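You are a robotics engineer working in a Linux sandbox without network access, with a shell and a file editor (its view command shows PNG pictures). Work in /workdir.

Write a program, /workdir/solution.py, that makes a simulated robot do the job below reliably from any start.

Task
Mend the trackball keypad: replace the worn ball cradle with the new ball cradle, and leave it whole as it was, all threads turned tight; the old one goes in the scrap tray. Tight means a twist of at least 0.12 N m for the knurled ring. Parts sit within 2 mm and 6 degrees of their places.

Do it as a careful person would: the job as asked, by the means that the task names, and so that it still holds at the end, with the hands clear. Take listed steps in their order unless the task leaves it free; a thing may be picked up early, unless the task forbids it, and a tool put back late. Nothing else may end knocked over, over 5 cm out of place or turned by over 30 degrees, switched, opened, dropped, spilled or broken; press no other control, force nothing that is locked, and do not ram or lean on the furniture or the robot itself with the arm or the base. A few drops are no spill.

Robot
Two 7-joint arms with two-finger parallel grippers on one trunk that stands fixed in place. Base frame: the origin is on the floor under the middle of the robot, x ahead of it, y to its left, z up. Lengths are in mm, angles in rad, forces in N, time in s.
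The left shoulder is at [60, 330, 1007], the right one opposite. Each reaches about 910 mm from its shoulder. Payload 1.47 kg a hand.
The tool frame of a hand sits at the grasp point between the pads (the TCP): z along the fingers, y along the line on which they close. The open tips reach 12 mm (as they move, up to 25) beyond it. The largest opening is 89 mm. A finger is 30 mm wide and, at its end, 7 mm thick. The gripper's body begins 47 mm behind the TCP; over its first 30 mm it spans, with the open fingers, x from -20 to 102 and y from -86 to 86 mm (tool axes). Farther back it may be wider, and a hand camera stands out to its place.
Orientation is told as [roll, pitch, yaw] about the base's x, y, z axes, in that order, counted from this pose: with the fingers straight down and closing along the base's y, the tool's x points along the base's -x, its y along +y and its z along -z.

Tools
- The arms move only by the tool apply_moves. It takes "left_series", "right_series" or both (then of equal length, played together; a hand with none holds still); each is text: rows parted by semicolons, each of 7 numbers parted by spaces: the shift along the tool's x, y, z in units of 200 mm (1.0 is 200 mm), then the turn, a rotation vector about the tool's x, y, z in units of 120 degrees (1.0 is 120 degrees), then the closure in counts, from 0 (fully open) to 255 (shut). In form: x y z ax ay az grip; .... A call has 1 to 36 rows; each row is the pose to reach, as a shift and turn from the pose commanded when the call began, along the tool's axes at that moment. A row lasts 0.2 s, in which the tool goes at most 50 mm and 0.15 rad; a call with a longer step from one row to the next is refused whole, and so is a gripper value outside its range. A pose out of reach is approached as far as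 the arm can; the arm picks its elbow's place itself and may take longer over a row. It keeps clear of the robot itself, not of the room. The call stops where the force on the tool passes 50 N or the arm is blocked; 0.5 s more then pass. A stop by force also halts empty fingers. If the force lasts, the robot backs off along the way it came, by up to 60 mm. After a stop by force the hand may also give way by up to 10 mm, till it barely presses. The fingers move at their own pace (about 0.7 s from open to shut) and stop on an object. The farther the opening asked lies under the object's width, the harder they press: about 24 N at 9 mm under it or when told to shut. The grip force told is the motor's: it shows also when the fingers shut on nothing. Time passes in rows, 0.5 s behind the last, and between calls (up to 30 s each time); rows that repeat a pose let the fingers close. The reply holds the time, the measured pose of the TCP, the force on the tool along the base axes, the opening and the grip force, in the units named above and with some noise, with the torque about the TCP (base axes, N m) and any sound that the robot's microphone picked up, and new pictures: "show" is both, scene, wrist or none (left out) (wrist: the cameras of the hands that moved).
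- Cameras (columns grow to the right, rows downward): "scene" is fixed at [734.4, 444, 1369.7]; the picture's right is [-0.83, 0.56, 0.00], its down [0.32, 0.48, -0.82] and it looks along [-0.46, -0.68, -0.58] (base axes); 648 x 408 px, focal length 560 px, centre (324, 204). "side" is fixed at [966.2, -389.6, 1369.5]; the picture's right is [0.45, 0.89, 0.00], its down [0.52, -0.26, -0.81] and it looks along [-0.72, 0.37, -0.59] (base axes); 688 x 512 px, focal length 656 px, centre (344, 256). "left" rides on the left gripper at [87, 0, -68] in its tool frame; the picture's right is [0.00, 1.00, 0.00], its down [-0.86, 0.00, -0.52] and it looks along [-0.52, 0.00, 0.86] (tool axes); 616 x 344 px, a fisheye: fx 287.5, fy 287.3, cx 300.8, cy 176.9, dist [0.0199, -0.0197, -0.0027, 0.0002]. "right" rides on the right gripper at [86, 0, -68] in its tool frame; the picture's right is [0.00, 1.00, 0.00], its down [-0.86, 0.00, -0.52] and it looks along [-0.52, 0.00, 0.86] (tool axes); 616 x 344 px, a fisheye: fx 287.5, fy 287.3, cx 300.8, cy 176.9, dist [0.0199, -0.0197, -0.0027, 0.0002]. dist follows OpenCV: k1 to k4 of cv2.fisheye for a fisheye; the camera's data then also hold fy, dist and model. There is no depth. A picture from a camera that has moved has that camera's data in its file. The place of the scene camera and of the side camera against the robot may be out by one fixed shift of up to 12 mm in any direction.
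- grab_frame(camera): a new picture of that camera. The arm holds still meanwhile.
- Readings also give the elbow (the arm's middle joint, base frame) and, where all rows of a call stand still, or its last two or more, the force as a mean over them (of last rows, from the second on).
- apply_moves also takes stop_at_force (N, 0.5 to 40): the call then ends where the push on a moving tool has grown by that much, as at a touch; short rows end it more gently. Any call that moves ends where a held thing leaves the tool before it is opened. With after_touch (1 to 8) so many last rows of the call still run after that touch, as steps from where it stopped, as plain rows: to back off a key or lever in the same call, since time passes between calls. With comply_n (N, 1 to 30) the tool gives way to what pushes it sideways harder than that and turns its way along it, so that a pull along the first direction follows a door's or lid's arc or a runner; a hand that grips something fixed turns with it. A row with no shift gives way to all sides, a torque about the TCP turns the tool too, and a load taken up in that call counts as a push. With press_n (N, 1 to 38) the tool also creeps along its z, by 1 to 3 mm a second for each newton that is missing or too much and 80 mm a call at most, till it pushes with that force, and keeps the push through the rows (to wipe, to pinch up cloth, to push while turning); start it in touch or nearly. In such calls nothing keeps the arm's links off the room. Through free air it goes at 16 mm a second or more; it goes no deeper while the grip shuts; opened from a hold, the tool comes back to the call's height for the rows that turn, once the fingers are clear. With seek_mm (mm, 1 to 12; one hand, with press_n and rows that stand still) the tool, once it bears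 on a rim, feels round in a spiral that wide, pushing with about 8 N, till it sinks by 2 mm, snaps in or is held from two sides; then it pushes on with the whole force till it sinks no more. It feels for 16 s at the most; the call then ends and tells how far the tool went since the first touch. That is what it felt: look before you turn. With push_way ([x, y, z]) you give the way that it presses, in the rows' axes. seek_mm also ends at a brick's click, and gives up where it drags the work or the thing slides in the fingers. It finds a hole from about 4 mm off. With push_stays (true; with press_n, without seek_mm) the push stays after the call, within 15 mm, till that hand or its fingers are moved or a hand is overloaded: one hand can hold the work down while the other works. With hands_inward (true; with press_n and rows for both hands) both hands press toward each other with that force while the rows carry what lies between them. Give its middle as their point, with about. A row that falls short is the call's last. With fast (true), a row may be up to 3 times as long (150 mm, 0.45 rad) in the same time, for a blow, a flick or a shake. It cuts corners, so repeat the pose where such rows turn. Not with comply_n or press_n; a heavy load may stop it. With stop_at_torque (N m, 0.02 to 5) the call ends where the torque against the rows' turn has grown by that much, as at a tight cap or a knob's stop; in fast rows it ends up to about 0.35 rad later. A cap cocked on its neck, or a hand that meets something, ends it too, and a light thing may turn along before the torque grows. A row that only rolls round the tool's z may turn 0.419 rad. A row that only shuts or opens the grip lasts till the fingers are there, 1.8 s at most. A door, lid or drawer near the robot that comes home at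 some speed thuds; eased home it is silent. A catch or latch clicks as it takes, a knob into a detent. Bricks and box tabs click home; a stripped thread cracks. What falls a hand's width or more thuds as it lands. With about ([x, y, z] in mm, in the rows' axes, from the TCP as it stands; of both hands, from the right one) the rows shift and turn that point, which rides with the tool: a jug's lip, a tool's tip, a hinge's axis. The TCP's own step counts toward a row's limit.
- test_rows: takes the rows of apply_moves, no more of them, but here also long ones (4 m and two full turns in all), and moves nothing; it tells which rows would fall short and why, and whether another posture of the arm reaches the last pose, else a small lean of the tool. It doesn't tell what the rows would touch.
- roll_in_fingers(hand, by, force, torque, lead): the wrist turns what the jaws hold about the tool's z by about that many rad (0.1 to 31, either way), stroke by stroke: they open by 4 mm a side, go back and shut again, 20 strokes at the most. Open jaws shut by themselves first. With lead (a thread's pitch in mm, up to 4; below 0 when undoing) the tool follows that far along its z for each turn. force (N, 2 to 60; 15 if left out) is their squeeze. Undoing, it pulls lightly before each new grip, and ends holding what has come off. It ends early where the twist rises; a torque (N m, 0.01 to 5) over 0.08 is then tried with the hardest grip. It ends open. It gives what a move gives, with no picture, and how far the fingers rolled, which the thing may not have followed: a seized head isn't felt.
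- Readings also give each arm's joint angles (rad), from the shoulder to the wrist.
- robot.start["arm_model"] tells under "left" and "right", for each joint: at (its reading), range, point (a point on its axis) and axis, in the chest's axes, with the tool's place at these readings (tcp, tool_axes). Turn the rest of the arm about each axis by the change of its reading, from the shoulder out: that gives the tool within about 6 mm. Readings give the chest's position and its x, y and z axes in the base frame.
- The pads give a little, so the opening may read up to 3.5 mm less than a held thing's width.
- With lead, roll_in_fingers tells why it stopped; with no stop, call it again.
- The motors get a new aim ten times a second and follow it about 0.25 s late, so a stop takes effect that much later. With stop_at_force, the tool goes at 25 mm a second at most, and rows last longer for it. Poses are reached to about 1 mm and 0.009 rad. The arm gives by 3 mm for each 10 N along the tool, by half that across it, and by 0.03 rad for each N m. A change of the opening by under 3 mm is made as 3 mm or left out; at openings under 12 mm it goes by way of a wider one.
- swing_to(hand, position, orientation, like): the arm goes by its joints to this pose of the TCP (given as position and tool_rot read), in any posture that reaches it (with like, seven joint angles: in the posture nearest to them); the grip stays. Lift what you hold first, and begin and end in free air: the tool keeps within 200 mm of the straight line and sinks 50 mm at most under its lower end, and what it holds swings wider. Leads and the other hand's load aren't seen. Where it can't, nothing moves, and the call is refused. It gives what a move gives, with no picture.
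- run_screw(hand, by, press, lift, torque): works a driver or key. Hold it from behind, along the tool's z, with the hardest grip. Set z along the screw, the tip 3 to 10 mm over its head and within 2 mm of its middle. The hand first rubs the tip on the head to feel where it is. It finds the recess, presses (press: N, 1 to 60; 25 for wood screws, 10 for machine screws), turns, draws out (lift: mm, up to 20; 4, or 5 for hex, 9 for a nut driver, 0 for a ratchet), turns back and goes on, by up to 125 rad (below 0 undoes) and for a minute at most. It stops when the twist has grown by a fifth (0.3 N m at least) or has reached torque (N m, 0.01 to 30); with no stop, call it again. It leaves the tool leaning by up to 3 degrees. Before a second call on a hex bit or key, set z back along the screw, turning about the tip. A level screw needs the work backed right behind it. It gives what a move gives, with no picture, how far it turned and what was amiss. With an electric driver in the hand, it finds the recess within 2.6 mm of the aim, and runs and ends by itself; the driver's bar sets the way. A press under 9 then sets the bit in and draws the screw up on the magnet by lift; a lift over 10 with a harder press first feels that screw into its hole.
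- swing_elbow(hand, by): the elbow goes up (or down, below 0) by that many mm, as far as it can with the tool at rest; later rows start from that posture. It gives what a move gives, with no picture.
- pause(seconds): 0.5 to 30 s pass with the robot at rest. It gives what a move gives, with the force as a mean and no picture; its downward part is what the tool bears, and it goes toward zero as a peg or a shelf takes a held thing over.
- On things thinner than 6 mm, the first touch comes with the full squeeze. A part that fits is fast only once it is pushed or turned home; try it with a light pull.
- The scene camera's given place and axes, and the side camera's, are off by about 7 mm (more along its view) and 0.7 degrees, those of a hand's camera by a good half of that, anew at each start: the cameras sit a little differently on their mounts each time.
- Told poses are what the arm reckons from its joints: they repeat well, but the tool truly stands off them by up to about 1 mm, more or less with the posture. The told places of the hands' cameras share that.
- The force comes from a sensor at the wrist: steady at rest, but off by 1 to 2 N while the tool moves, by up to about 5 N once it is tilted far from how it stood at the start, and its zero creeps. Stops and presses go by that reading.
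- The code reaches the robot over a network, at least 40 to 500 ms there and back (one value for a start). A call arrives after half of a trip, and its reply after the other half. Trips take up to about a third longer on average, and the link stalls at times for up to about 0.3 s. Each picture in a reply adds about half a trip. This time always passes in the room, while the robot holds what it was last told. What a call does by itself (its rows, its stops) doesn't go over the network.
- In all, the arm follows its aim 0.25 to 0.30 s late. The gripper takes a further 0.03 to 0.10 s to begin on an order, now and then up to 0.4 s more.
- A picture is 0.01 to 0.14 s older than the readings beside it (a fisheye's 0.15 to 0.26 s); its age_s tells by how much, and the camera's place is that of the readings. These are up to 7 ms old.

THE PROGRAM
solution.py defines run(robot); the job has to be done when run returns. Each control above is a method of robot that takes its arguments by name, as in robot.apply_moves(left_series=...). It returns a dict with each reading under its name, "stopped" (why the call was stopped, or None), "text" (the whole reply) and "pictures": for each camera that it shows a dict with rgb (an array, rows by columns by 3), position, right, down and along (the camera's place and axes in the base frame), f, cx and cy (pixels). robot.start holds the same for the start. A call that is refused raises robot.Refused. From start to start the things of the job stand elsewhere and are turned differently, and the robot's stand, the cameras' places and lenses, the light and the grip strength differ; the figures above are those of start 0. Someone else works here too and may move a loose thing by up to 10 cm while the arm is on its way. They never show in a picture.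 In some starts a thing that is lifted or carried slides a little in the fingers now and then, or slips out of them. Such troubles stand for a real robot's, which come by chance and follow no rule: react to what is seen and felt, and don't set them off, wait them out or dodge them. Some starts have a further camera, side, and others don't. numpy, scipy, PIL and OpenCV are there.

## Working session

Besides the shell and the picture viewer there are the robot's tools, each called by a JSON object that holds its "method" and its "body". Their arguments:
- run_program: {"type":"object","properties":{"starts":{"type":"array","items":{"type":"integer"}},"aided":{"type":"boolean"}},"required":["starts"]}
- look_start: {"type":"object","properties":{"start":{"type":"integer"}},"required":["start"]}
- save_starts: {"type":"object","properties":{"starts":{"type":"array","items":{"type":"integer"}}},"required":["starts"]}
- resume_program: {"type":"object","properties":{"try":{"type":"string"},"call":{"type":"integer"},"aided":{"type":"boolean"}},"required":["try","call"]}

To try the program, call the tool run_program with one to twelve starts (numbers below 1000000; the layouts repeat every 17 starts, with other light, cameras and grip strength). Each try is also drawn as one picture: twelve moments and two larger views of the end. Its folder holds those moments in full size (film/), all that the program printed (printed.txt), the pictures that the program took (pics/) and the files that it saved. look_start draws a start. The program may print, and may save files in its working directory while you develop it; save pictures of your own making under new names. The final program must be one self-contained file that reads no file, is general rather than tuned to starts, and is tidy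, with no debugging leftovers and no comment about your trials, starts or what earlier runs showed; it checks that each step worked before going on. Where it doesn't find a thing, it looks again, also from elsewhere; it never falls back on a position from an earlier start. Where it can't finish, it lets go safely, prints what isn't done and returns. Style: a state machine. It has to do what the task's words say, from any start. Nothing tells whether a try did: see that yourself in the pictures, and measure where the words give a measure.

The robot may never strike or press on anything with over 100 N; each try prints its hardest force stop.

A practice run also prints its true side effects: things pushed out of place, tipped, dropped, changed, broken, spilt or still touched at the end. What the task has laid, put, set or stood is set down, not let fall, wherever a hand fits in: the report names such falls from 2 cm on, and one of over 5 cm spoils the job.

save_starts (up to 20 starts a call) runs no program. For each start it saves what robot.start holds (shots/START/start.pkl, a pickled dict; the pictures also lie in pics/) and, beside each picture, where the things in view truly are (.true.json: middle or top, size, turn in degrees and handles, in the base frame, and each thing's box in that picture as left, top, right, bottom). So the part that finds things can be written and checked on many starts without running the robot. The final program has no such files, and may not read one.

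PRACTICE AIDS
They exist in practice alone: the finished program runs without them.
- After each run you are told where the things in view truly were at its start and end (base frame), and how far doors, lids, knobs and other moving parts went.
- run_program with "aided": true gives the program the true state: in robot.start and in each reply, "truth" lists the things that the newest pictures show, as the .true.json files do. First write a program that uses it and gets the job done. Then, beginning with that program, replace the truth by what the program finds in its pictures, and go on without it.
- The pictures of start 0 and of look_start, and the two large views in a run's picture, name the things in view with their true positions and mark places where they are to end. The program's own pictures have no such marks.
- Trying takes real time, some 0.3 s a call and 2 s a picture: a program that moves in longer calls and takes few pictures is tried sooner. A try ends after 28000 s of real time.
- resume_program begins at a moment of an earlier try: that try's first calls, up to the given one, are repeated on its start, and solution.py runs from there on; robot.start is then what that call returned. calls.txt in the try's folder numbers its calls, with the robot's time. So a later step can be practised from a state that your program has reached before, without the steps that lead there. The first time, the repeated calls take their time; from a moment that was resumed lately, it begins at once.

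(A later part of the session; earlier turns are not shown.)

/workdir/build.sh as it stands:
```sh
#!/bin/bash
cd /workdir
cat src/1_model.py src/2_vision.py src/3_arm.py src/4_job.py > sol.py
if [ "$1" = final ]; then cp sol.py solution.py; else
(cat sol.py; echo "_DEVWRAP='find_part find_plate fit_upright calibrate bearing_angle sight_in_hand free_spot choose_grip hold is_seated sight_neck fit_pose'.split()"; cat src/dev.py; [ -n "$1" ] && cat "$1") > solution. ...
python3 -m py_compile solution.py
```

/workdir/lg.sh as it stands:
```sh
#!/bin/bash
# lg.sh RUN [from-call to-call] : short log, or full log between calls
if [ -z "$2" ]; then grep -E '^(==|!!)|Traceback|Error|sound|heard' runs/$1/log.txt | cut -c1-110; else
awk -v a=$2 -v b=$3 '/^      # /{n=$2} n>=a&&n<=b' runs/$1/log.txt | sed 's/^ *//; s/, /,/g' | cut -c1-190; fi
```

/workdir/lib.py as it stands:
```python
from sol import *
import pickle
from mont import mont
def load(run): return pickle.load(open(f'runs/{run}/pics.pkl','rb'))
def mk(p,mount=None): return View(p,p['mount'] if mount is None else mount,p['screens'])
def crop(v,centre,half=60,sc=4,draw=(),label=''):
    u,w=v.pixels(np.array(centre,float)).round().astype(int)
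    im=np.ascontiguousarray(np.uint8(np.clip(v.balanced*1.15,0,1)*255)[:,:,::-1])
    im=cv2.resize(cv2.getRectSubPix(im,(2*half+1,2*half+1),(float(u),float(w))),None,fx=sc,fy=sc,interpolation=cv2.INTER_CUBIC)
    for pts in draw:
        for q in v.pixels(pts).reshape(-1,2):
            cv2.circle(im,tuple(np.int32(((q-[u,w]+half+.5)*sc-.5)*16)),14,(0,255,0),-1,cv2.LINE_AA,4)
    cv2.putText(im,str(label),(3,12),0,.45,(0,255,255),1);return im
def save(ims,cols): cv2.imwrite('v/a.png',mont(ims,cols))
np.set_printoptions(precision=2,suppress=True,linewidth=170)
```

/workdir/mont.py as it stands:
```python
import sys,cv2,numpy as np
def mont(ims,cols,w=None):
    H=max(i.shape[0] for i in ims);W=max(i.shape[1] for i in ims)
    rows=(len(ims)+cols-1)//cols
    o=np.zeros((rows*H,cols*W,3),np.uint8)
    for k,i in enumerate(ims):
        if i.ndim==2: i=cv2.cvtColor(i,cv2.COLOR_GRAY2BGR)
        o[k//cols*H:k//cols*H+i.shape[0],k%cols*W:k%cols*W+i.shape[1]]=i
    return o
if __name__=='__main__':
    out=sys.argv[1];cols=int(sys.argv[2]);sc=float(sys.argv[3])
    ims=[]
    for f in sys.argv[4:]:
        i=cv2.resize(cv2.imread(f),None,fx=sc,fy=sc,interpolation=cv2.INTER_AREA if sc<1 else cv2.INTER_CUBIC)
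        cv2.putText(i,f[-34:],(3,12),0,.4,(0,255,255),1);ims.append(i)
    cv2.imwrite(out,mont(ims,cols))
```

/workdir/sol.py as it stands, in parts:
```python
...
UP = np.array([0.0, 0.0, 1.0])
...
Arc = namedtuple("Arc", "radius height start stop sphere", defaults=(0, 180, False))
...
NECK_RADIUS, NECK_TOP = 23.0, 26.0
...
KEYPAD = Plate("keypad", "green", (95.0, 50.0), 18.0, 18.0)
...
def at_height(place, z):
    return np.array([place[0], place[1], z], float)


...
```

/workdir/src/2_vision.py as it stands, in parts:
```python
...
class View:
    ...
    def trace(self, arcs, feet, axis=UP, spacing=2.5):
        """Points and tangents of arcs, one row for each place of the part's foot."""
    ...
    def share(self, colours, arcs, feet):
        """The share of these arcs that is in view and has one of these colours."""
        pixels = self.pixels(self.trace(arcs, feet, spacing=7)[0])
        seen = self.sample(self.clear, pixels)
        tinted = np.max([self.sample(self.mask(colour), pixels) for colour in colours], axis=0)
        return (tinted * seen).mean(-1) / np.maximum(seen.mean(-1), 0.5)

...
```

```bash
cd /workdir && grep -E '^(==|!!)' runs/011_start0/log.txt | tail -12 | cut -c1-100; ./lg.sh 011_start0 215 290 | grep -v TRUE | cut -c1-130
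```

```text
== fetch ball collar right call 218 t 388.6
== insert ball collar right call 224 t 400.3
== verify ball collar right call 257 t 445.9
== fetch knurled ring right call 258 t 447.3
== insert knurled ring right call 264 t 459.1
!! TROUBLE the knurled ring doesn't go into its seat call 345
== recover knurled ring right call 345 t 557.7
== fetch knurled ring right call 355 t 577.3
== insert knurled ring right call 361 t 589.6
== verify knurled ring right call 374 t 614.8
== tighten  right call 375 t 616.3
== inspect  right call 436 t 734.3
# 215 r [468.2,-182.0,871.9] [0.005,-0.002,0.1] F [-0.2,0.2,-0.5] Tz 0.0 w 33.9  
# 216 r [468.6,-182.2,867.5] [0.004,-0.002,0.1] F [0.2,-0.2,0.2] Tz -0.01 w 33.9 stopped in row 9 (right hand): the force on the t
# 217 r [468.6,-182.2,867.5] [0.004,-0.002,0.1] F [0.0,0.2,-0.1] Tz -0.01 w 42.7  
== verify tracking ball right call 217 t 387.3
# 218 r [468.1,-181.4,898.7] [-0.002,0.005,0.1] F [-0.1,0.2,-0.3] Tz -0.01 w 65.5  
pic 37
fit_upright .. [468.39,-181.85,827.14] 6 -> ([469.43,-181.78,827.14] 2.22)
is_seated tracking ball 27.00 -> True
== fetch ball collar right call 218 t 388.6
# 219 r [468.1,-181.4,898.6] [-0.002,0.005,0.1] F [-0.1,0.1,-0.3] Tz -0.01 w 65.5  
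pic 38
find_plate keypad [498.0,-123.0,4.49] 120 800.14 -> [498.0,-123.0,4.49]
fit_upright .. [472.81,-178.76,800.14] 10 -> ([469.3,-181.63,800.14] 2.01)
sight_neck  -> [469.3,-181.63,800.14]
# 220 r [469.4,-380.7,873.8] [0.0,-0.003,-0.379] F [0.0,0.3,-0.2] Tz -0.02 w 65.5  
pic 39
fit_upright .. [470.12,-381.06,800.14] 5 -> ([470.28,-380.95,800.14] 1.82)
fit_upright .. [378.12,-505.06,800.14] 5 -> ([380.58,-500.85,800.14] 0.70)
fit_upright .. [398.12,-365.06,800.14] 5 -> ([394.76,-369.04,800.14] 0.51)
fit_upright .. [346.12,-493.06,800.14] 5 -> ([350.62,-493.29,800.14] 0.73)
fit_upright .. [406.12,-341.06,800.14] 5 -> ([413.9,-336.82,800.14] 0.69)
find_part ball collar [470.12,-381.06,800.14] 130 <lambda> -> [470.28,-380.95,800.14]
choose_grip ball collar [470.28,-380.95,800.14] [469.3,-181.63,800.14] the keypad's neck -> (-0.37 0.10 0.00)
# 221 r [469.3,-380.9,873.7] [0.0,-0.003,-0.38] F [-0.2,0.1,-0.3] Tz -0.01 w 54.9  
# 222 r [470.3,-380.8,831.2] [-0.002,-0.003,-0.373] F [-0.2,0.1,-0.1] Tz -0.01 w 54.9  
# 223 r [470.3,-380.9,831.4] [-0.002,-0.003,-0.373] F [-0.3,0.2,0.0] Tz -0.01 w 42.3  
hold ball collar [470.28,-380.95,800.14] -> None
# 224 r [469.8,-380.9,847.1] [-0.002,-0.003,-0.373] F [-0.1,0.2,-0.3] Tz -0.02 w 42.3  
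== insert ball collar right call 224 t 400.3
# 225 r [469.2,-380.9,872.6] [-0.002,-0.002,-0.373] F [-0.2,0.2,-0.4] Tz -0.01 w 42.3  
# 226 r [469.4,-181.3,897.3] [0.0,0.002,0.094] F [-0.1,0.1,-0.4] Tz -0.02 w 42.3  
pic 40
find_plate keypad [498.0,-123.0,4.49] 30 800.14 -> [496.5,-124.5,4.45]
sight_in_hand  -> ([-0.84,0.0,9.33] 0.04)
# 227 r [470.1,-181.8,872.4] [-0.002,0.003,0.094] F [-0.1,0.1,-0.2] Tz 0.0 w 42.3  
# 228 r [470.2,-181.7,872.6] [-0.002,0.002,0.094] F [0.0,0.2,-0.2] Tz -0.01 w 42.3  
# 229 r [469.4,-181.0,872.3] [-0.002,0.002,0.094] F [-0.2,0.2,-0.4] Tz -0.01 w 42.3  
# 230 r [468.6,-181.9,872.6] [-0.002,0.002,0.094] F [-0.2,0.3,-0.3] Tz -0.01 w 42.3  
# 231 r [470.4,-181.8,872.2] [-0.002,0.003,0.094] F [-0.1,0.1,-0.4] Tz -0.02 w 42.3  
# 232 r [469.9,-181.8,869.0] [-0.002,0.003,0.094] F [-0.1,0.0,0.3] Tz -0.01 w 42.3 stopped in row 8 (right hand): the force on the
# 233 r [469.5,-181.7,871.0] [-0.002,0.002,0.094] F [-0.1,0.1,-0.3] Tz -0.02 w 42.3  
# 234 r [469.5,-181.7,871.0] [-0.002,0.002,0.094] F [-0.2,0.1,-0.4] Tz -0.02 w 42.3  
# 235 r [469.4,-181.7,869.1] [0.002,0.0,0.098] F [-0.3,0.1,-0.3] Tz -0.01 w 42.3 stopped in row 5 (right hand): the force on the t
# 236 r [469.5,-181.8,871.4] [0.002,0.0,0.098] F [-0.2,0.1,-0.3] Tz -0.02 w 42.3  
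# 237 r [470.3,-181.0,871.0] [0.002,0.0,0.098] F [-0.2,0.0,-0.4] Tz -0.01 w 42.3  
# 238 r [470.3,-182.1,871.0] [0.002,0.0,0.098] F [-0.1,0.1,-0.5] Tz -0.01 w 42.3  
# 239 r [470.4,-182.2,871.0] [0.002,0.0,0.098] F [-0.1,0.0,-0.6] Tz -0.01 w 42.3  
# 240 r [470.2,-180.9,871.2] [0.002,0.0,0.098] F [0.0,0.1,-0.4] Tz -0.02 w 42.3  
# 241 r [470.3,-181.1,869.2] [0.002,0.0,0.098] F [-0.2,0.1,0.2] Tz -0.02 w 42.3 stopped in row 6 (right hand): the force on the to
# 242 r [470.1,-181.3,871.0] [0.002,0.0,0.098] F [-0.1,0.0,-0.4] Tz -0.02 w 42.3  
# 243 r [468.6,-181.4,870.9] [0.002,0.0,0.099] F [-0.1,0.1,-0.4] Tz -0.02 w 42.3  
# 244 r [468.8,-181.8,868.3] [0.002,0.0,0.098] F [0.0,-0.2,-0.3] Tz -0.01 w 42.3 stopped in row 6 (right hand): the force on the t
# 245 r [468.6,-182.0,870.2] [0.002,0.0,0.098] F [-0.1,-0.2,-0.5] Tz -0.02 w 42.3  
# 246 r [469.3,-180.6,870.2] [-0.004,-0.005,0.097] F [-0.2,0.1,-0.3] Tz -0.02 w 42.3  
# 247 r [469.3,-180.9,870.3] [-0.004,-0.005,0.097] F [-0.2,0.0,-0.4] Tz -0.02 w 42.3  
# 248 r [470.6,-180.5,870.2] [-0.004,-0.005,0.097] F [-0.2,-0.1,-0.6] Tz -0.01 w 42.3  
# 249 r [469.0,-180.8,870.2] [-0.004,-0.007,0.099] F [-0.2,0.0,-0.4] Tz -0.02 w 42.3  
# 250 r [469.2,-180.9,869.4] [-0.004,-0.005,0.098] F [0.0,0.0,0.2] Tz -0.01 w 42.3 stopped in row 5 (right hand): the force on the
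# 251 r [468.9,-180.8,871.1] [-0.004,-0.007,0.098] F [-0.1,0.0,-0.3] Tz -0.02 w 42.3  
# 252 r [469.5,-182.3,871.2] [0.002,0.0,0.098] F [-0.1,0.0,-0.4] Tz -0.01 w 42.3  
# 253 r [469.6,-182.4,871.2] [0.002,0.0,0.098] F [-0.1,-0.1,-0.4] Tz -0.01 w 42.3  
# 254 r [467.8,-182.2,870.9] [0.002,0.0,0.099] F [-0.1,-0.1,-0.4] Tz -0.01 w 42.3  
# 255 r [469.6,-182.5,870.9] [0.001,0.0,0.098] F [-0.1,0.0,-0.4] Tz -0.01 w 42.3  
# 256 r [469.5,-182.7,857.4] [0.001,0.0,0.098] F [-0.3,-0.1,-0.1] Tz -0.01 w 42.3 stopped in row 23 (right hand): the force on the
# 257 r [469.5,-182.7,857.4] [0.001,0.0,0.098] F [-0.3,0.0,-0.5] Tz -0.01 w 51.4  
== verify ball collar right call 257 t 445.9
# 258 r [469.2,-181.4,899.0] [0.001,0.0,0.098] F [0.0,0.0,-0.5] Tz -0.01 w 65.5  
pic 41
fit_upright .. [469.3,-181.63,826.14] 6 -> ([470.11,-181.57,826.14] 2.00)
is_seated ball collar 26.00 -> True
== fetch knurled ring right call 258 t 447.3
# 259 r [469.2,-181.4,898.9] [0.001,0.0,0.098] F [-0.1,0.0,-0.5] Tz -0.02 w 65.5  
pic 42
find_plate keypad [498.0,-123.0,4.49] 120 800.14 -> [498.0,-123.0,4.49]
fit_upright .. [472.81,-178.76,800.14] 10 -> ([469.87,-181.48,800.14] 1.88)
sight_neck  -> [469.87,-181.48,800.14]
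# 260 r [451.4,-287.1,873.7] [-0.005,0.004,-0.14] F [0.0,0.0,-0.5] Tz -0.01 w 65.5  
pic 43
fit_upright .. [452.27,-287.27,800.14] 5 -> ([452.35,-286.09,800.14] 1.55)
find_part knurled ring [452.27,-287.27,800.14] 130 <lambda> -> [452.35,-286.09,800.14]
choose_grip knurled ring [452.35,-286.09,800.14] [469.87,-181.48,800.14] the keypad's neck -> (-0.14 0.10 0.00)
# 261 r [452.3,-286.2,873.7] [-0.004,0.004,-0.138] F [0.0,0.0,-0.4] Tz -0.01 w 65.5  
# 262 r [452.4,-286.3,824.8] [-0.005,0.004,-0.138] F [0.0,0.2,-0.3] Tz -0.01 w 65.5  
# 263 r [452.3,-286.3,825.0] [-0.005,0.004,-0.138] F [-0.2,-0.1,-0.2] Tz -0.01 w 54.2  
hold knurled ring [452.35,-286.09,800.14] -> None
# 264 r [452.1,-285.9,857.4] [-0.004,0.004,-0.14] F [-0.1,0.0,-1.2] Tz -0.01 w 54.2  
== insert knurled ring right call 264 t 459.1
# 265 r [451.9,-286.2,866.3] [-0.005,0.004,-0.138] F [-0.1,0.0,-1.2] Tz 0.0 w 54.2  
# 266 r [469.8,-181.4,891.3] [0.003,0.002,0.092] F [-0.2,0.1,-1.1] Tz -0.02 w 54.2  
pic 44
find_plate keypad [498.0,-123.0,4.49] 30 800.14 -> [496.5,-124.5,4.47]
sight_in_hand  -> ([-1.14,0.0,3.03] 0.01)
# 267 r [470.0,-181.2,879.0] [0.003,0.002,0.092] F [-0.2,0.0,-1.0] Tz 0.0 w 54.2  
# 268 r [469.9,-181.1,879.8] [0.004,0.002,0.102] F [-0.2,0.0,-1.1] Tz -0.01 w 54.2  
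# 269 r [469.6,-182.1,879.7] [0.004,0.002,0.102] F [-0.2,0.1,-1.1] Tz 0.0 w 54.2  
# 270 r [470.2,-181.1,879.4] [0.004,0.002,0.102] F [-0.1,-0.1,-1.2] Tz -0.01 w 54.2  
# 271 r [470.0,-181.1,879.3] [0.004,0.002,0.102] F [-0.2,0.0,-1.2] Tz -0.01 w 54.2  
# 272 r [469.9,-181.4,857.9] [0.002,0.002,0.102] F [-0.4,0.0,-0.2] Tz -0.01 w 54.2 stopped in row 33 (right hand): the force on th
# 273 r [469.6,-181.9,860.3] [0.004,0.002,0.102] F [-0.2,-0.1,-1.1] Tz -0.01 w 54.2  
# 274 r [469.8,-181.9,860.2] [-0.004,-0.007,0.092] F [-0.3,0.0,-1.0] Tz -0.02 w 54.2  
# 275 r [469.6,-181.9,860.1] [-0.003,-0.005,0.092] F [-0.2,-0.1,-1.1] Tz -0.01 w 54.2  
# 276 r [469.9,-180.8,859.6] [-0.003,-0.005,0.092] F [-0.4,-0.4,-1.2] Tz -0.02 w 54.2  
# 277 r [469.7,-182.1,859.8] [-0.002,-0.007,0.093] F [-0.2,-0.2,-1.2] Tz -0.02 w 54.2  
# 278 r [469.7,-182.1,850.4] [-0.003,-0.006,0.092] F [-0.4,-0.7,-0.8] Tz 0.01 w 54.2 stopped in row 15 (right hand): the force on 
# 279 r [469.7,-181.6,852.5] [-0.003,-0.006,0.092] F [-0.2,-0.1,-1.1] Tz 0.0 w 54.2  
# 280 r [470.1,-181.0,853.2] [0.004,0.002,0.101] F [-0.6,-0.7,-1.1] Tz -0.01 w 54.2  
# 281 r [470.9,-181.7,852.8] [0.004,0.002,0.101] F [-0.5,-0.4,-1.2] Tz -0.01 w 54.2  
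# 282 r [471.2,-181.9,852.0] [0.002,0.002,0.101] F [-0.4,-0.1,-0.5] Tz -0.01 w 54.2 stopped in row 3 (right hand): the force on th
# 283 r [471.0,-181.8,853.6] [0.004,0.002,0.101] F [-0.3,-0.3,-1.3] Tz -0.01 w 54.2  
# 284 r [468.6,-181.2,854.6] [0.004,0.0,0.101] F [-0.2,-0.1,-1.4] Tz 0.0 w 54.2  
# 285 r [468.7,-181.3,854.6] [0.004,0.002,0.101] F [-0.2,0.0,-1.3] Tz -0.01 w 54.2  
# 286 r [469.4,-182.2,850.5] [0.002,0.002,0.101] F [-0.1,-0.4,-1.0] Tz -0.01 w 54.2 stopped in row 7 (right hand): the force on th
# 287 r [468.6,-181.3,853.1] [0.004,0.0,0.101] F [-0.3,-0.1,-1.4] Tz -0.01 w 54.2  
# 288 r [469.4,-180.7,852.7] [-0.004,-0.005,0.091] F [-0.6,-1.5,-0.7] Tz 0.0 w 54.2  
# 289 r [469.5,-180.5,852.9] [-0.005,-0.003,0.093] F [-1.8,-3.0,0.1] Tz 0.0 w 54.2  
# 290 r [469.6,-180.5,852.9] [-0.005,-0.003,0.093] F [-2.0,-2.9,0.1] Tz 0.0 w 54.2  
```

```bash
cd /workdir && cat summ.py | head -30; ls shots | head -50 | tr '\n' ' '; python3 - <<'E'
import json,glob
for s in range(17):
    T={}
    for f in glob.glob(f'shots/{s}/**/*.true.json',recursive=True):
        d=json.load(open(f))
        for x in (d if isinstance(d,list) else d.get('things',[])):
            T[x['name']]=x
    if s==0:
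        for n,x in T.items(): print(n,{k:v for k,v in x.items() if k in('centre','top','size','yaw')})
    g=lambda n:'%4d,%4d'%tuple(T[n]['centre'][:2]) if n in T else '   -,   -'
    print(s,'neck',g('tracking ball'),'yaw %4d'%T['trackball keypad']['yaw'],'cradle',g('ball cradle'),'dish',g('parts dish'),'tray',g('scrap tray'),'press',g('lever press'),len(T))
E
```

```text
import json,glob,pickle,sys
for s in map(int,sys.argv[1:]):
    th={}
    for f in glob.glob(f'shots/{s}/pics/*.true.json'):
        for t in json.load(open(f))['things']:
            th.setdefault(t['name'],t).setdefault('cams',[])
            th[t['name']]['cams'].append(f.split('_')[-1][:2])
    d=pickle.load(open(f'shots/{s}/start.pkl','rb'))
    print('==',s,list(d['pictures']),d['left_position'],d['left_tool_rot'],d['right_position'],d['right_tool_rot'],d['chest position'], d['pictures']['scene']['position'])
    for n,t in th.items():
        print('   ',n,t.get('centre',t.get('top')),t.get('size'),t.get('yaw'),''.join(sorted(set(t['cams']))))
0 1 10 11 12 13 14 15 16 2 3 4 5 6 7 8 9 trackball keypad {'centre': [493.0, -129.0, 814.0], 'size': [190.0, 100.0, 28.0], 'yaw': -102.0}
ball cradle {'centre': [619.0, -103.0, 808.0], 'size': [38.0, 38.0, 16.0], 'yaw': -157.0}
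tracking ball {'centre': [468.0, -185.0, 844.0], 'size': [34.0, 34.0, 34.0], 'yaw': -102.0}
ball collar {'centre': [468.0, -185.0, 838.0], 'size': [46.0, 46.0, 25.0], 'yaw': -102.0}
knurled ring {'centre': [468.0, -185.0, 825.0], 'size': [55.0, 55.0, 14.0], 'yaw': -102.0}
scrap tray inside {'top': [485.0, 55.0, 804.0], 'size': [74.0, 64.0], 'yaw': -90.0}
scrap tray {'centre': [485.0, 55.0, 809.0], 'size': [85.0, 75.0, 18.0], 'yaw': -90.0}
electric screwdriver {'centre': [545.0, 157.0, 808.0], 'size': [160.0, 17.0, 17.0], 'yaw': -10.0}
water jug {'centre': [550.0, 340.0, 884.0], 'size': [140.0, 95.0, 168.0], 'yaw': 90.0}
switch opener lever {'centre': [751.0, -140.0, 1016.0]}
parts dish {'centre': [580.0, -295.0, 809.0], 'size': [85.0, 75.0, 18.0], 'yaw': -90.0}
dummy spring {'centre': [485.0, -495.0, 814.0], 'size': [15.0, 14.0, 28.0], 'yaw': -90.0}
rechargeable battery {'centre': [770.0, 34.0, 811.0], 'size': [14.0, 50.0, 14.0], 'yaw': -90.0}
battery tray {'centre': [770.0, 70.0, 810.0], 'size': [130.0, 80.0, 20.0], 'yaw': -90.0}
0 neck  468,-185 yaw -102 cradle  619,-103 dish  580,-295 tray  485,  55 press    -,   - 14
1 neck  590, -74 yaw  -74 cradle  450,-310 dish  580,-195 tray  444,  30 press    -,   - 16
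2 neck  486, -22 yaw -107 cradle  415,-167 dish  530,-145 tray  435, 205 press    -,   - 15
3 neck  630, -85 yaw  -91 cradle  683,-288 dish    -,   - tray  585, 155 press    -,   - 8
4 neck  597,-114 yaw  -85 cradle  503,-145 dish  630,-245 tray  535, 105 press    -,   - 13
5 neck  520,-127 yaw -100 cradle  485,-234 dish  580,-245 tray  485, 105 press    -,   - 15
6 neck  576,  10 yaw  -85 cradle  580,-172 dish  680, -95 tray  585, 255 press    -,   - 15
7 neck  501,   5 yaw  -85 cradle  479,-117 dish  580, -95 tray  485, 255 press    -,   - 14
8 neck  453,-115 yaw  -97 cradle  403,-260 dish  530,-245 tray  435, 105 press    -,   - 16
9 neck  532,  22 yaw  -95 cradle  436,  25 dish  530, -95 tray  435, 255 press    -,   - 16
10 neck  514, -18 yaw  -67 cradle  435,-131 dish  530,-145 tray  435, 205 press    -,   - 14
11 neck  622, -91 yaw  -67 cradle  510,-223 dish  630,-195 tray  535, 155 press    -,   - 16
12 neck  524, -18 yaw  -86 cradle  417,  56 dish  580,-145 tray  485, 205 press    -,   - 13
13 neck  570,-120 yaw  -89 cradle  603,-215 dish  680,-245 tray  585, 105 press    -,   - 14
14 neck  686,   8 yaw  -88 cradle  599, -18 dish  680,-145 tray  585, 205 press    -,   - 9
15 neck  675,  34 yaw  -81 cradle  601,-138 dish  680, -95 tray  585, 255 press    -,   - 9
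16 neck  478, -90 yaw  -95 cradle  443,-173 dish  580,-195 tray  485, 155 press    -,   - 15
```

View /workdir/start0/pics/000_side.png

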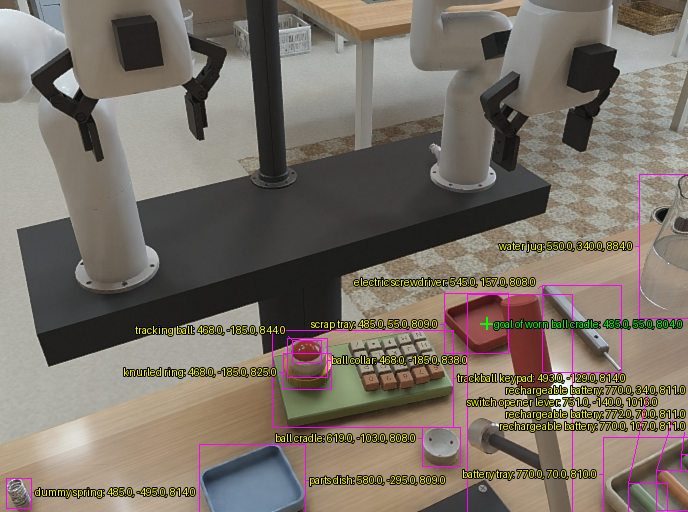

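```bash
cd /workdir && python3 - <<'E'
import json,glob
for s in range(17):
    T={}
    for f in glob.glob(f'shots/{s}/**/*.true.json',recursive=True):
        for x in json.load(open(f))['things']: T[x['name']+str(x.get('centre'))]=x
    out=[]
    for x in T.values():
        n=x['name']
        if n in('trackball keypad','ball cradle','worn ball cradle','tracking ball','ball collar','knurled ring','scrap tray','parts dish') or 'centre' not in x or 'batter' in n: continue
        c=x['centre'];z=x.get('size')
        out.append('%s(%d,%d,^%d)'%(n.split()[-1],c[0],c[1],c[2]+(z[2]/2 if z else 0)))
    print(s,' '.join(out))
E
```

```text
0 screwdriver(545,157,^816) jug(550,340,^968) lever(751,-140,^1016) spring(485,-495,^828)
1 screwdriver(545,257,^816) spring(485,-395,^828) lever(751,-40,^1016) housing(485,-475,^824) leaf(585,-431,^834) holder(585,-455,^812) module(585,-481,^834) jug(550,440,^968)
2 screwdriver(495,307,^816) lever(701,10,^1016) spring(435,-345,^828) leaf(535,-381,^834) jug(500,490,^968) housing(435,-425,^824) switch(670,-209,^820)
3 screwdriver(645,257,^816)
4 screwdriver(595,207,^816) spring(535,-445,^828) jug(600,390,^968) housing(535,-525,^824) leaf(635,-481,^834)
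5 spring(485,-445,^828) lever(751,-90,^1016) leaf(585,-481,^834) housing(485,-525,^824) switch(720,-309,^820) holder(585,-505,^812) switch(721,-345,^820) module(585,-531,^834)
6 spring(585,-295,^828) screwdriver(645,357,^816) housing(585,-375,^824) leaf(685,-331,^834) holder(685,-355,^812) module(685,-381,^834) jug(650,540,^968)
7 spring(485,-295,^828) screwdriver(545,357,^816) housing(485,-375,^824) lever(751,60,^1016) leaf(585,-331,^834) holder(585,-355,^812)
8 spring(435,-445,^828) screwdriver(495,207,^816) lever(701,-90,^1016) leaf(535,-481,^834) housing(435,-525,^824) holder(535,-505,^812) module(535,-531,^834) switch(670,-309,^820)
9 screwdriver(495,357,^816) spring(435,-295,^828) jug(500,540,^968) lever(701,60,^1016) leaf(535,-331,^834) housing(435,-375,^824) switch(670,-159,^820) holder(535,-355,^812)
10 screwdriver(495,307,^816) jug(500,490,^968) lever(701,10,^1016) spring(435,-345,^828)
11 spring(535,-395,^828) screwdriver(595,257,^816) housing(535,-475,^824) leaf(635,-431,^834) holder(635,-455,^812) module(635,-481,^834) jug(600,440,^968) switch(770,-259,^820)
12 spring(485,-345,^828) screwdriver(545,307,^816) lever(751,10,^1016) leaf(585,-381,^834) housing(485,-425,^824)
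13 spring(585,-445,^828) housing(585,-525,^824) screwdriver(645,207,^816) leaf(685,-481,^834) holder(685,-505,^812) module(685,-531,^834)
14 spring(585,-345,^828)
15 spring(585,-295,^828)
16 screwdriver(545,257,^816) spring(485,-395,^828) lever(751,-40,^1016) jug(550,440,^968) leaf(585,-431,^834) housing(485,-475,^824)
```

```bash
cd /workdir && ./build.sh && cat > t14.py <<'E'
from lib import *
import sys
ims=[]
for run in sys.argv[1:]:
    ps=load(run)
    for i,p in enumerate(ps):
        if p['part'] and p['tag'].startswith('insert'):
            v=mk(p);n=at_height(p['foot'],800.)
            r=[]
            for d in ((0,0),(8,0),(-8,0),(0,8),(0,-8),(15,0),(-15,0),(0,15),(0,-15),(0,40),(30,0)):
                nn=n+[*d,0]
                o,s=(v.share([KEYPAD.colour],[a],nn)[0] for a in (Arc(NECK_RADIUS+8,18,0,80),Arc(NECK_RADIUS-4,NECK_TOP,0,80)))
                r.append('%.1f'%(o-s))
            print(run,i,p['part'][:10],' '.join(r))
            if len(ims)<8: ims.append(crop(v,n+30*UP,70,2,[v.trace([Arc(31,18,0,80),Arc(19,26,0,80)],n,spacing=7)[0]],p['part']))
save(ims,4)
E
python3 t14.py 011_start0 011_start2 011_start1
```

```text
011_start0 32 new ball c 1.0 0.8 0.5 0.6 0.9 0.2 -0.2 0.3 0.5 -0.2 0.8
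011_start0 36 tracking b 1.0 1.0 0.3 0.6 0.4 0.4 -0.4 0.2 -0.1 -0.2 0.0
011_start0 40 ball colla 1.0 1.0 0.5 0.6 0.5 0.4 -0.4 0.2 0.0 -0.3 0.0
011_start0 44 knurled ri 1.0 0.9 0.6 0.6 0.6 0.3 -0.4 0.2 -0.0 -0.2 0.0
011_start0 49 knurled ri 1.0 0.8 0.3 0.9 0.2 0.3 -0.6 0.3 -0.1 -0.2 0.0
011_start2 35 new ball c 1.0 0.9 0.5 0.6 0.4 0.3 -0.3 0.2 -0.2 -0.4 0.1
011_start2 40 new ball c 1.0 0.9 0.6 0.7 0.4 0.3 -0.4 0.3 -0.2 -0.5 0.1
011_start2 44 tracking b 1.0 1.0 0.4 0.6 0.4 0.4 -0.4 0.2 -0.1 -0.6 0.2
011_start2 48 ball colla 1.0 0.9 0.5 0.5 0.4 0.4 -0.2 0.2 -0.1 -0.6 0.4
011_start2 56 knurled ri 1.0 1.0 0.4 0.6 0.4 0.4 -0.3 0.2 -0.1 -0.6 0.4
011_start1 39 new ball c 1.0 1.0 0.6 0.6 0.7 0.3 -0.2 0.3 0.2 -0.3 0.3
011_start1 43 tracking b 1.0 1.0 0.4 0.5 0.6 0.5 -0.4 0.1 0.2 -0.3 0.1
011_start1 47 ball colla 1.0 1.0 0.3 0.6 0.6 0.5 -0.4 0.2 0.2 -0.3 0.2
011_start1 51 knurled ri 1.0 1.0 0.4 0.7 0.6 0.4 -0.4 0.2 0.1 -0.3 0.1
```

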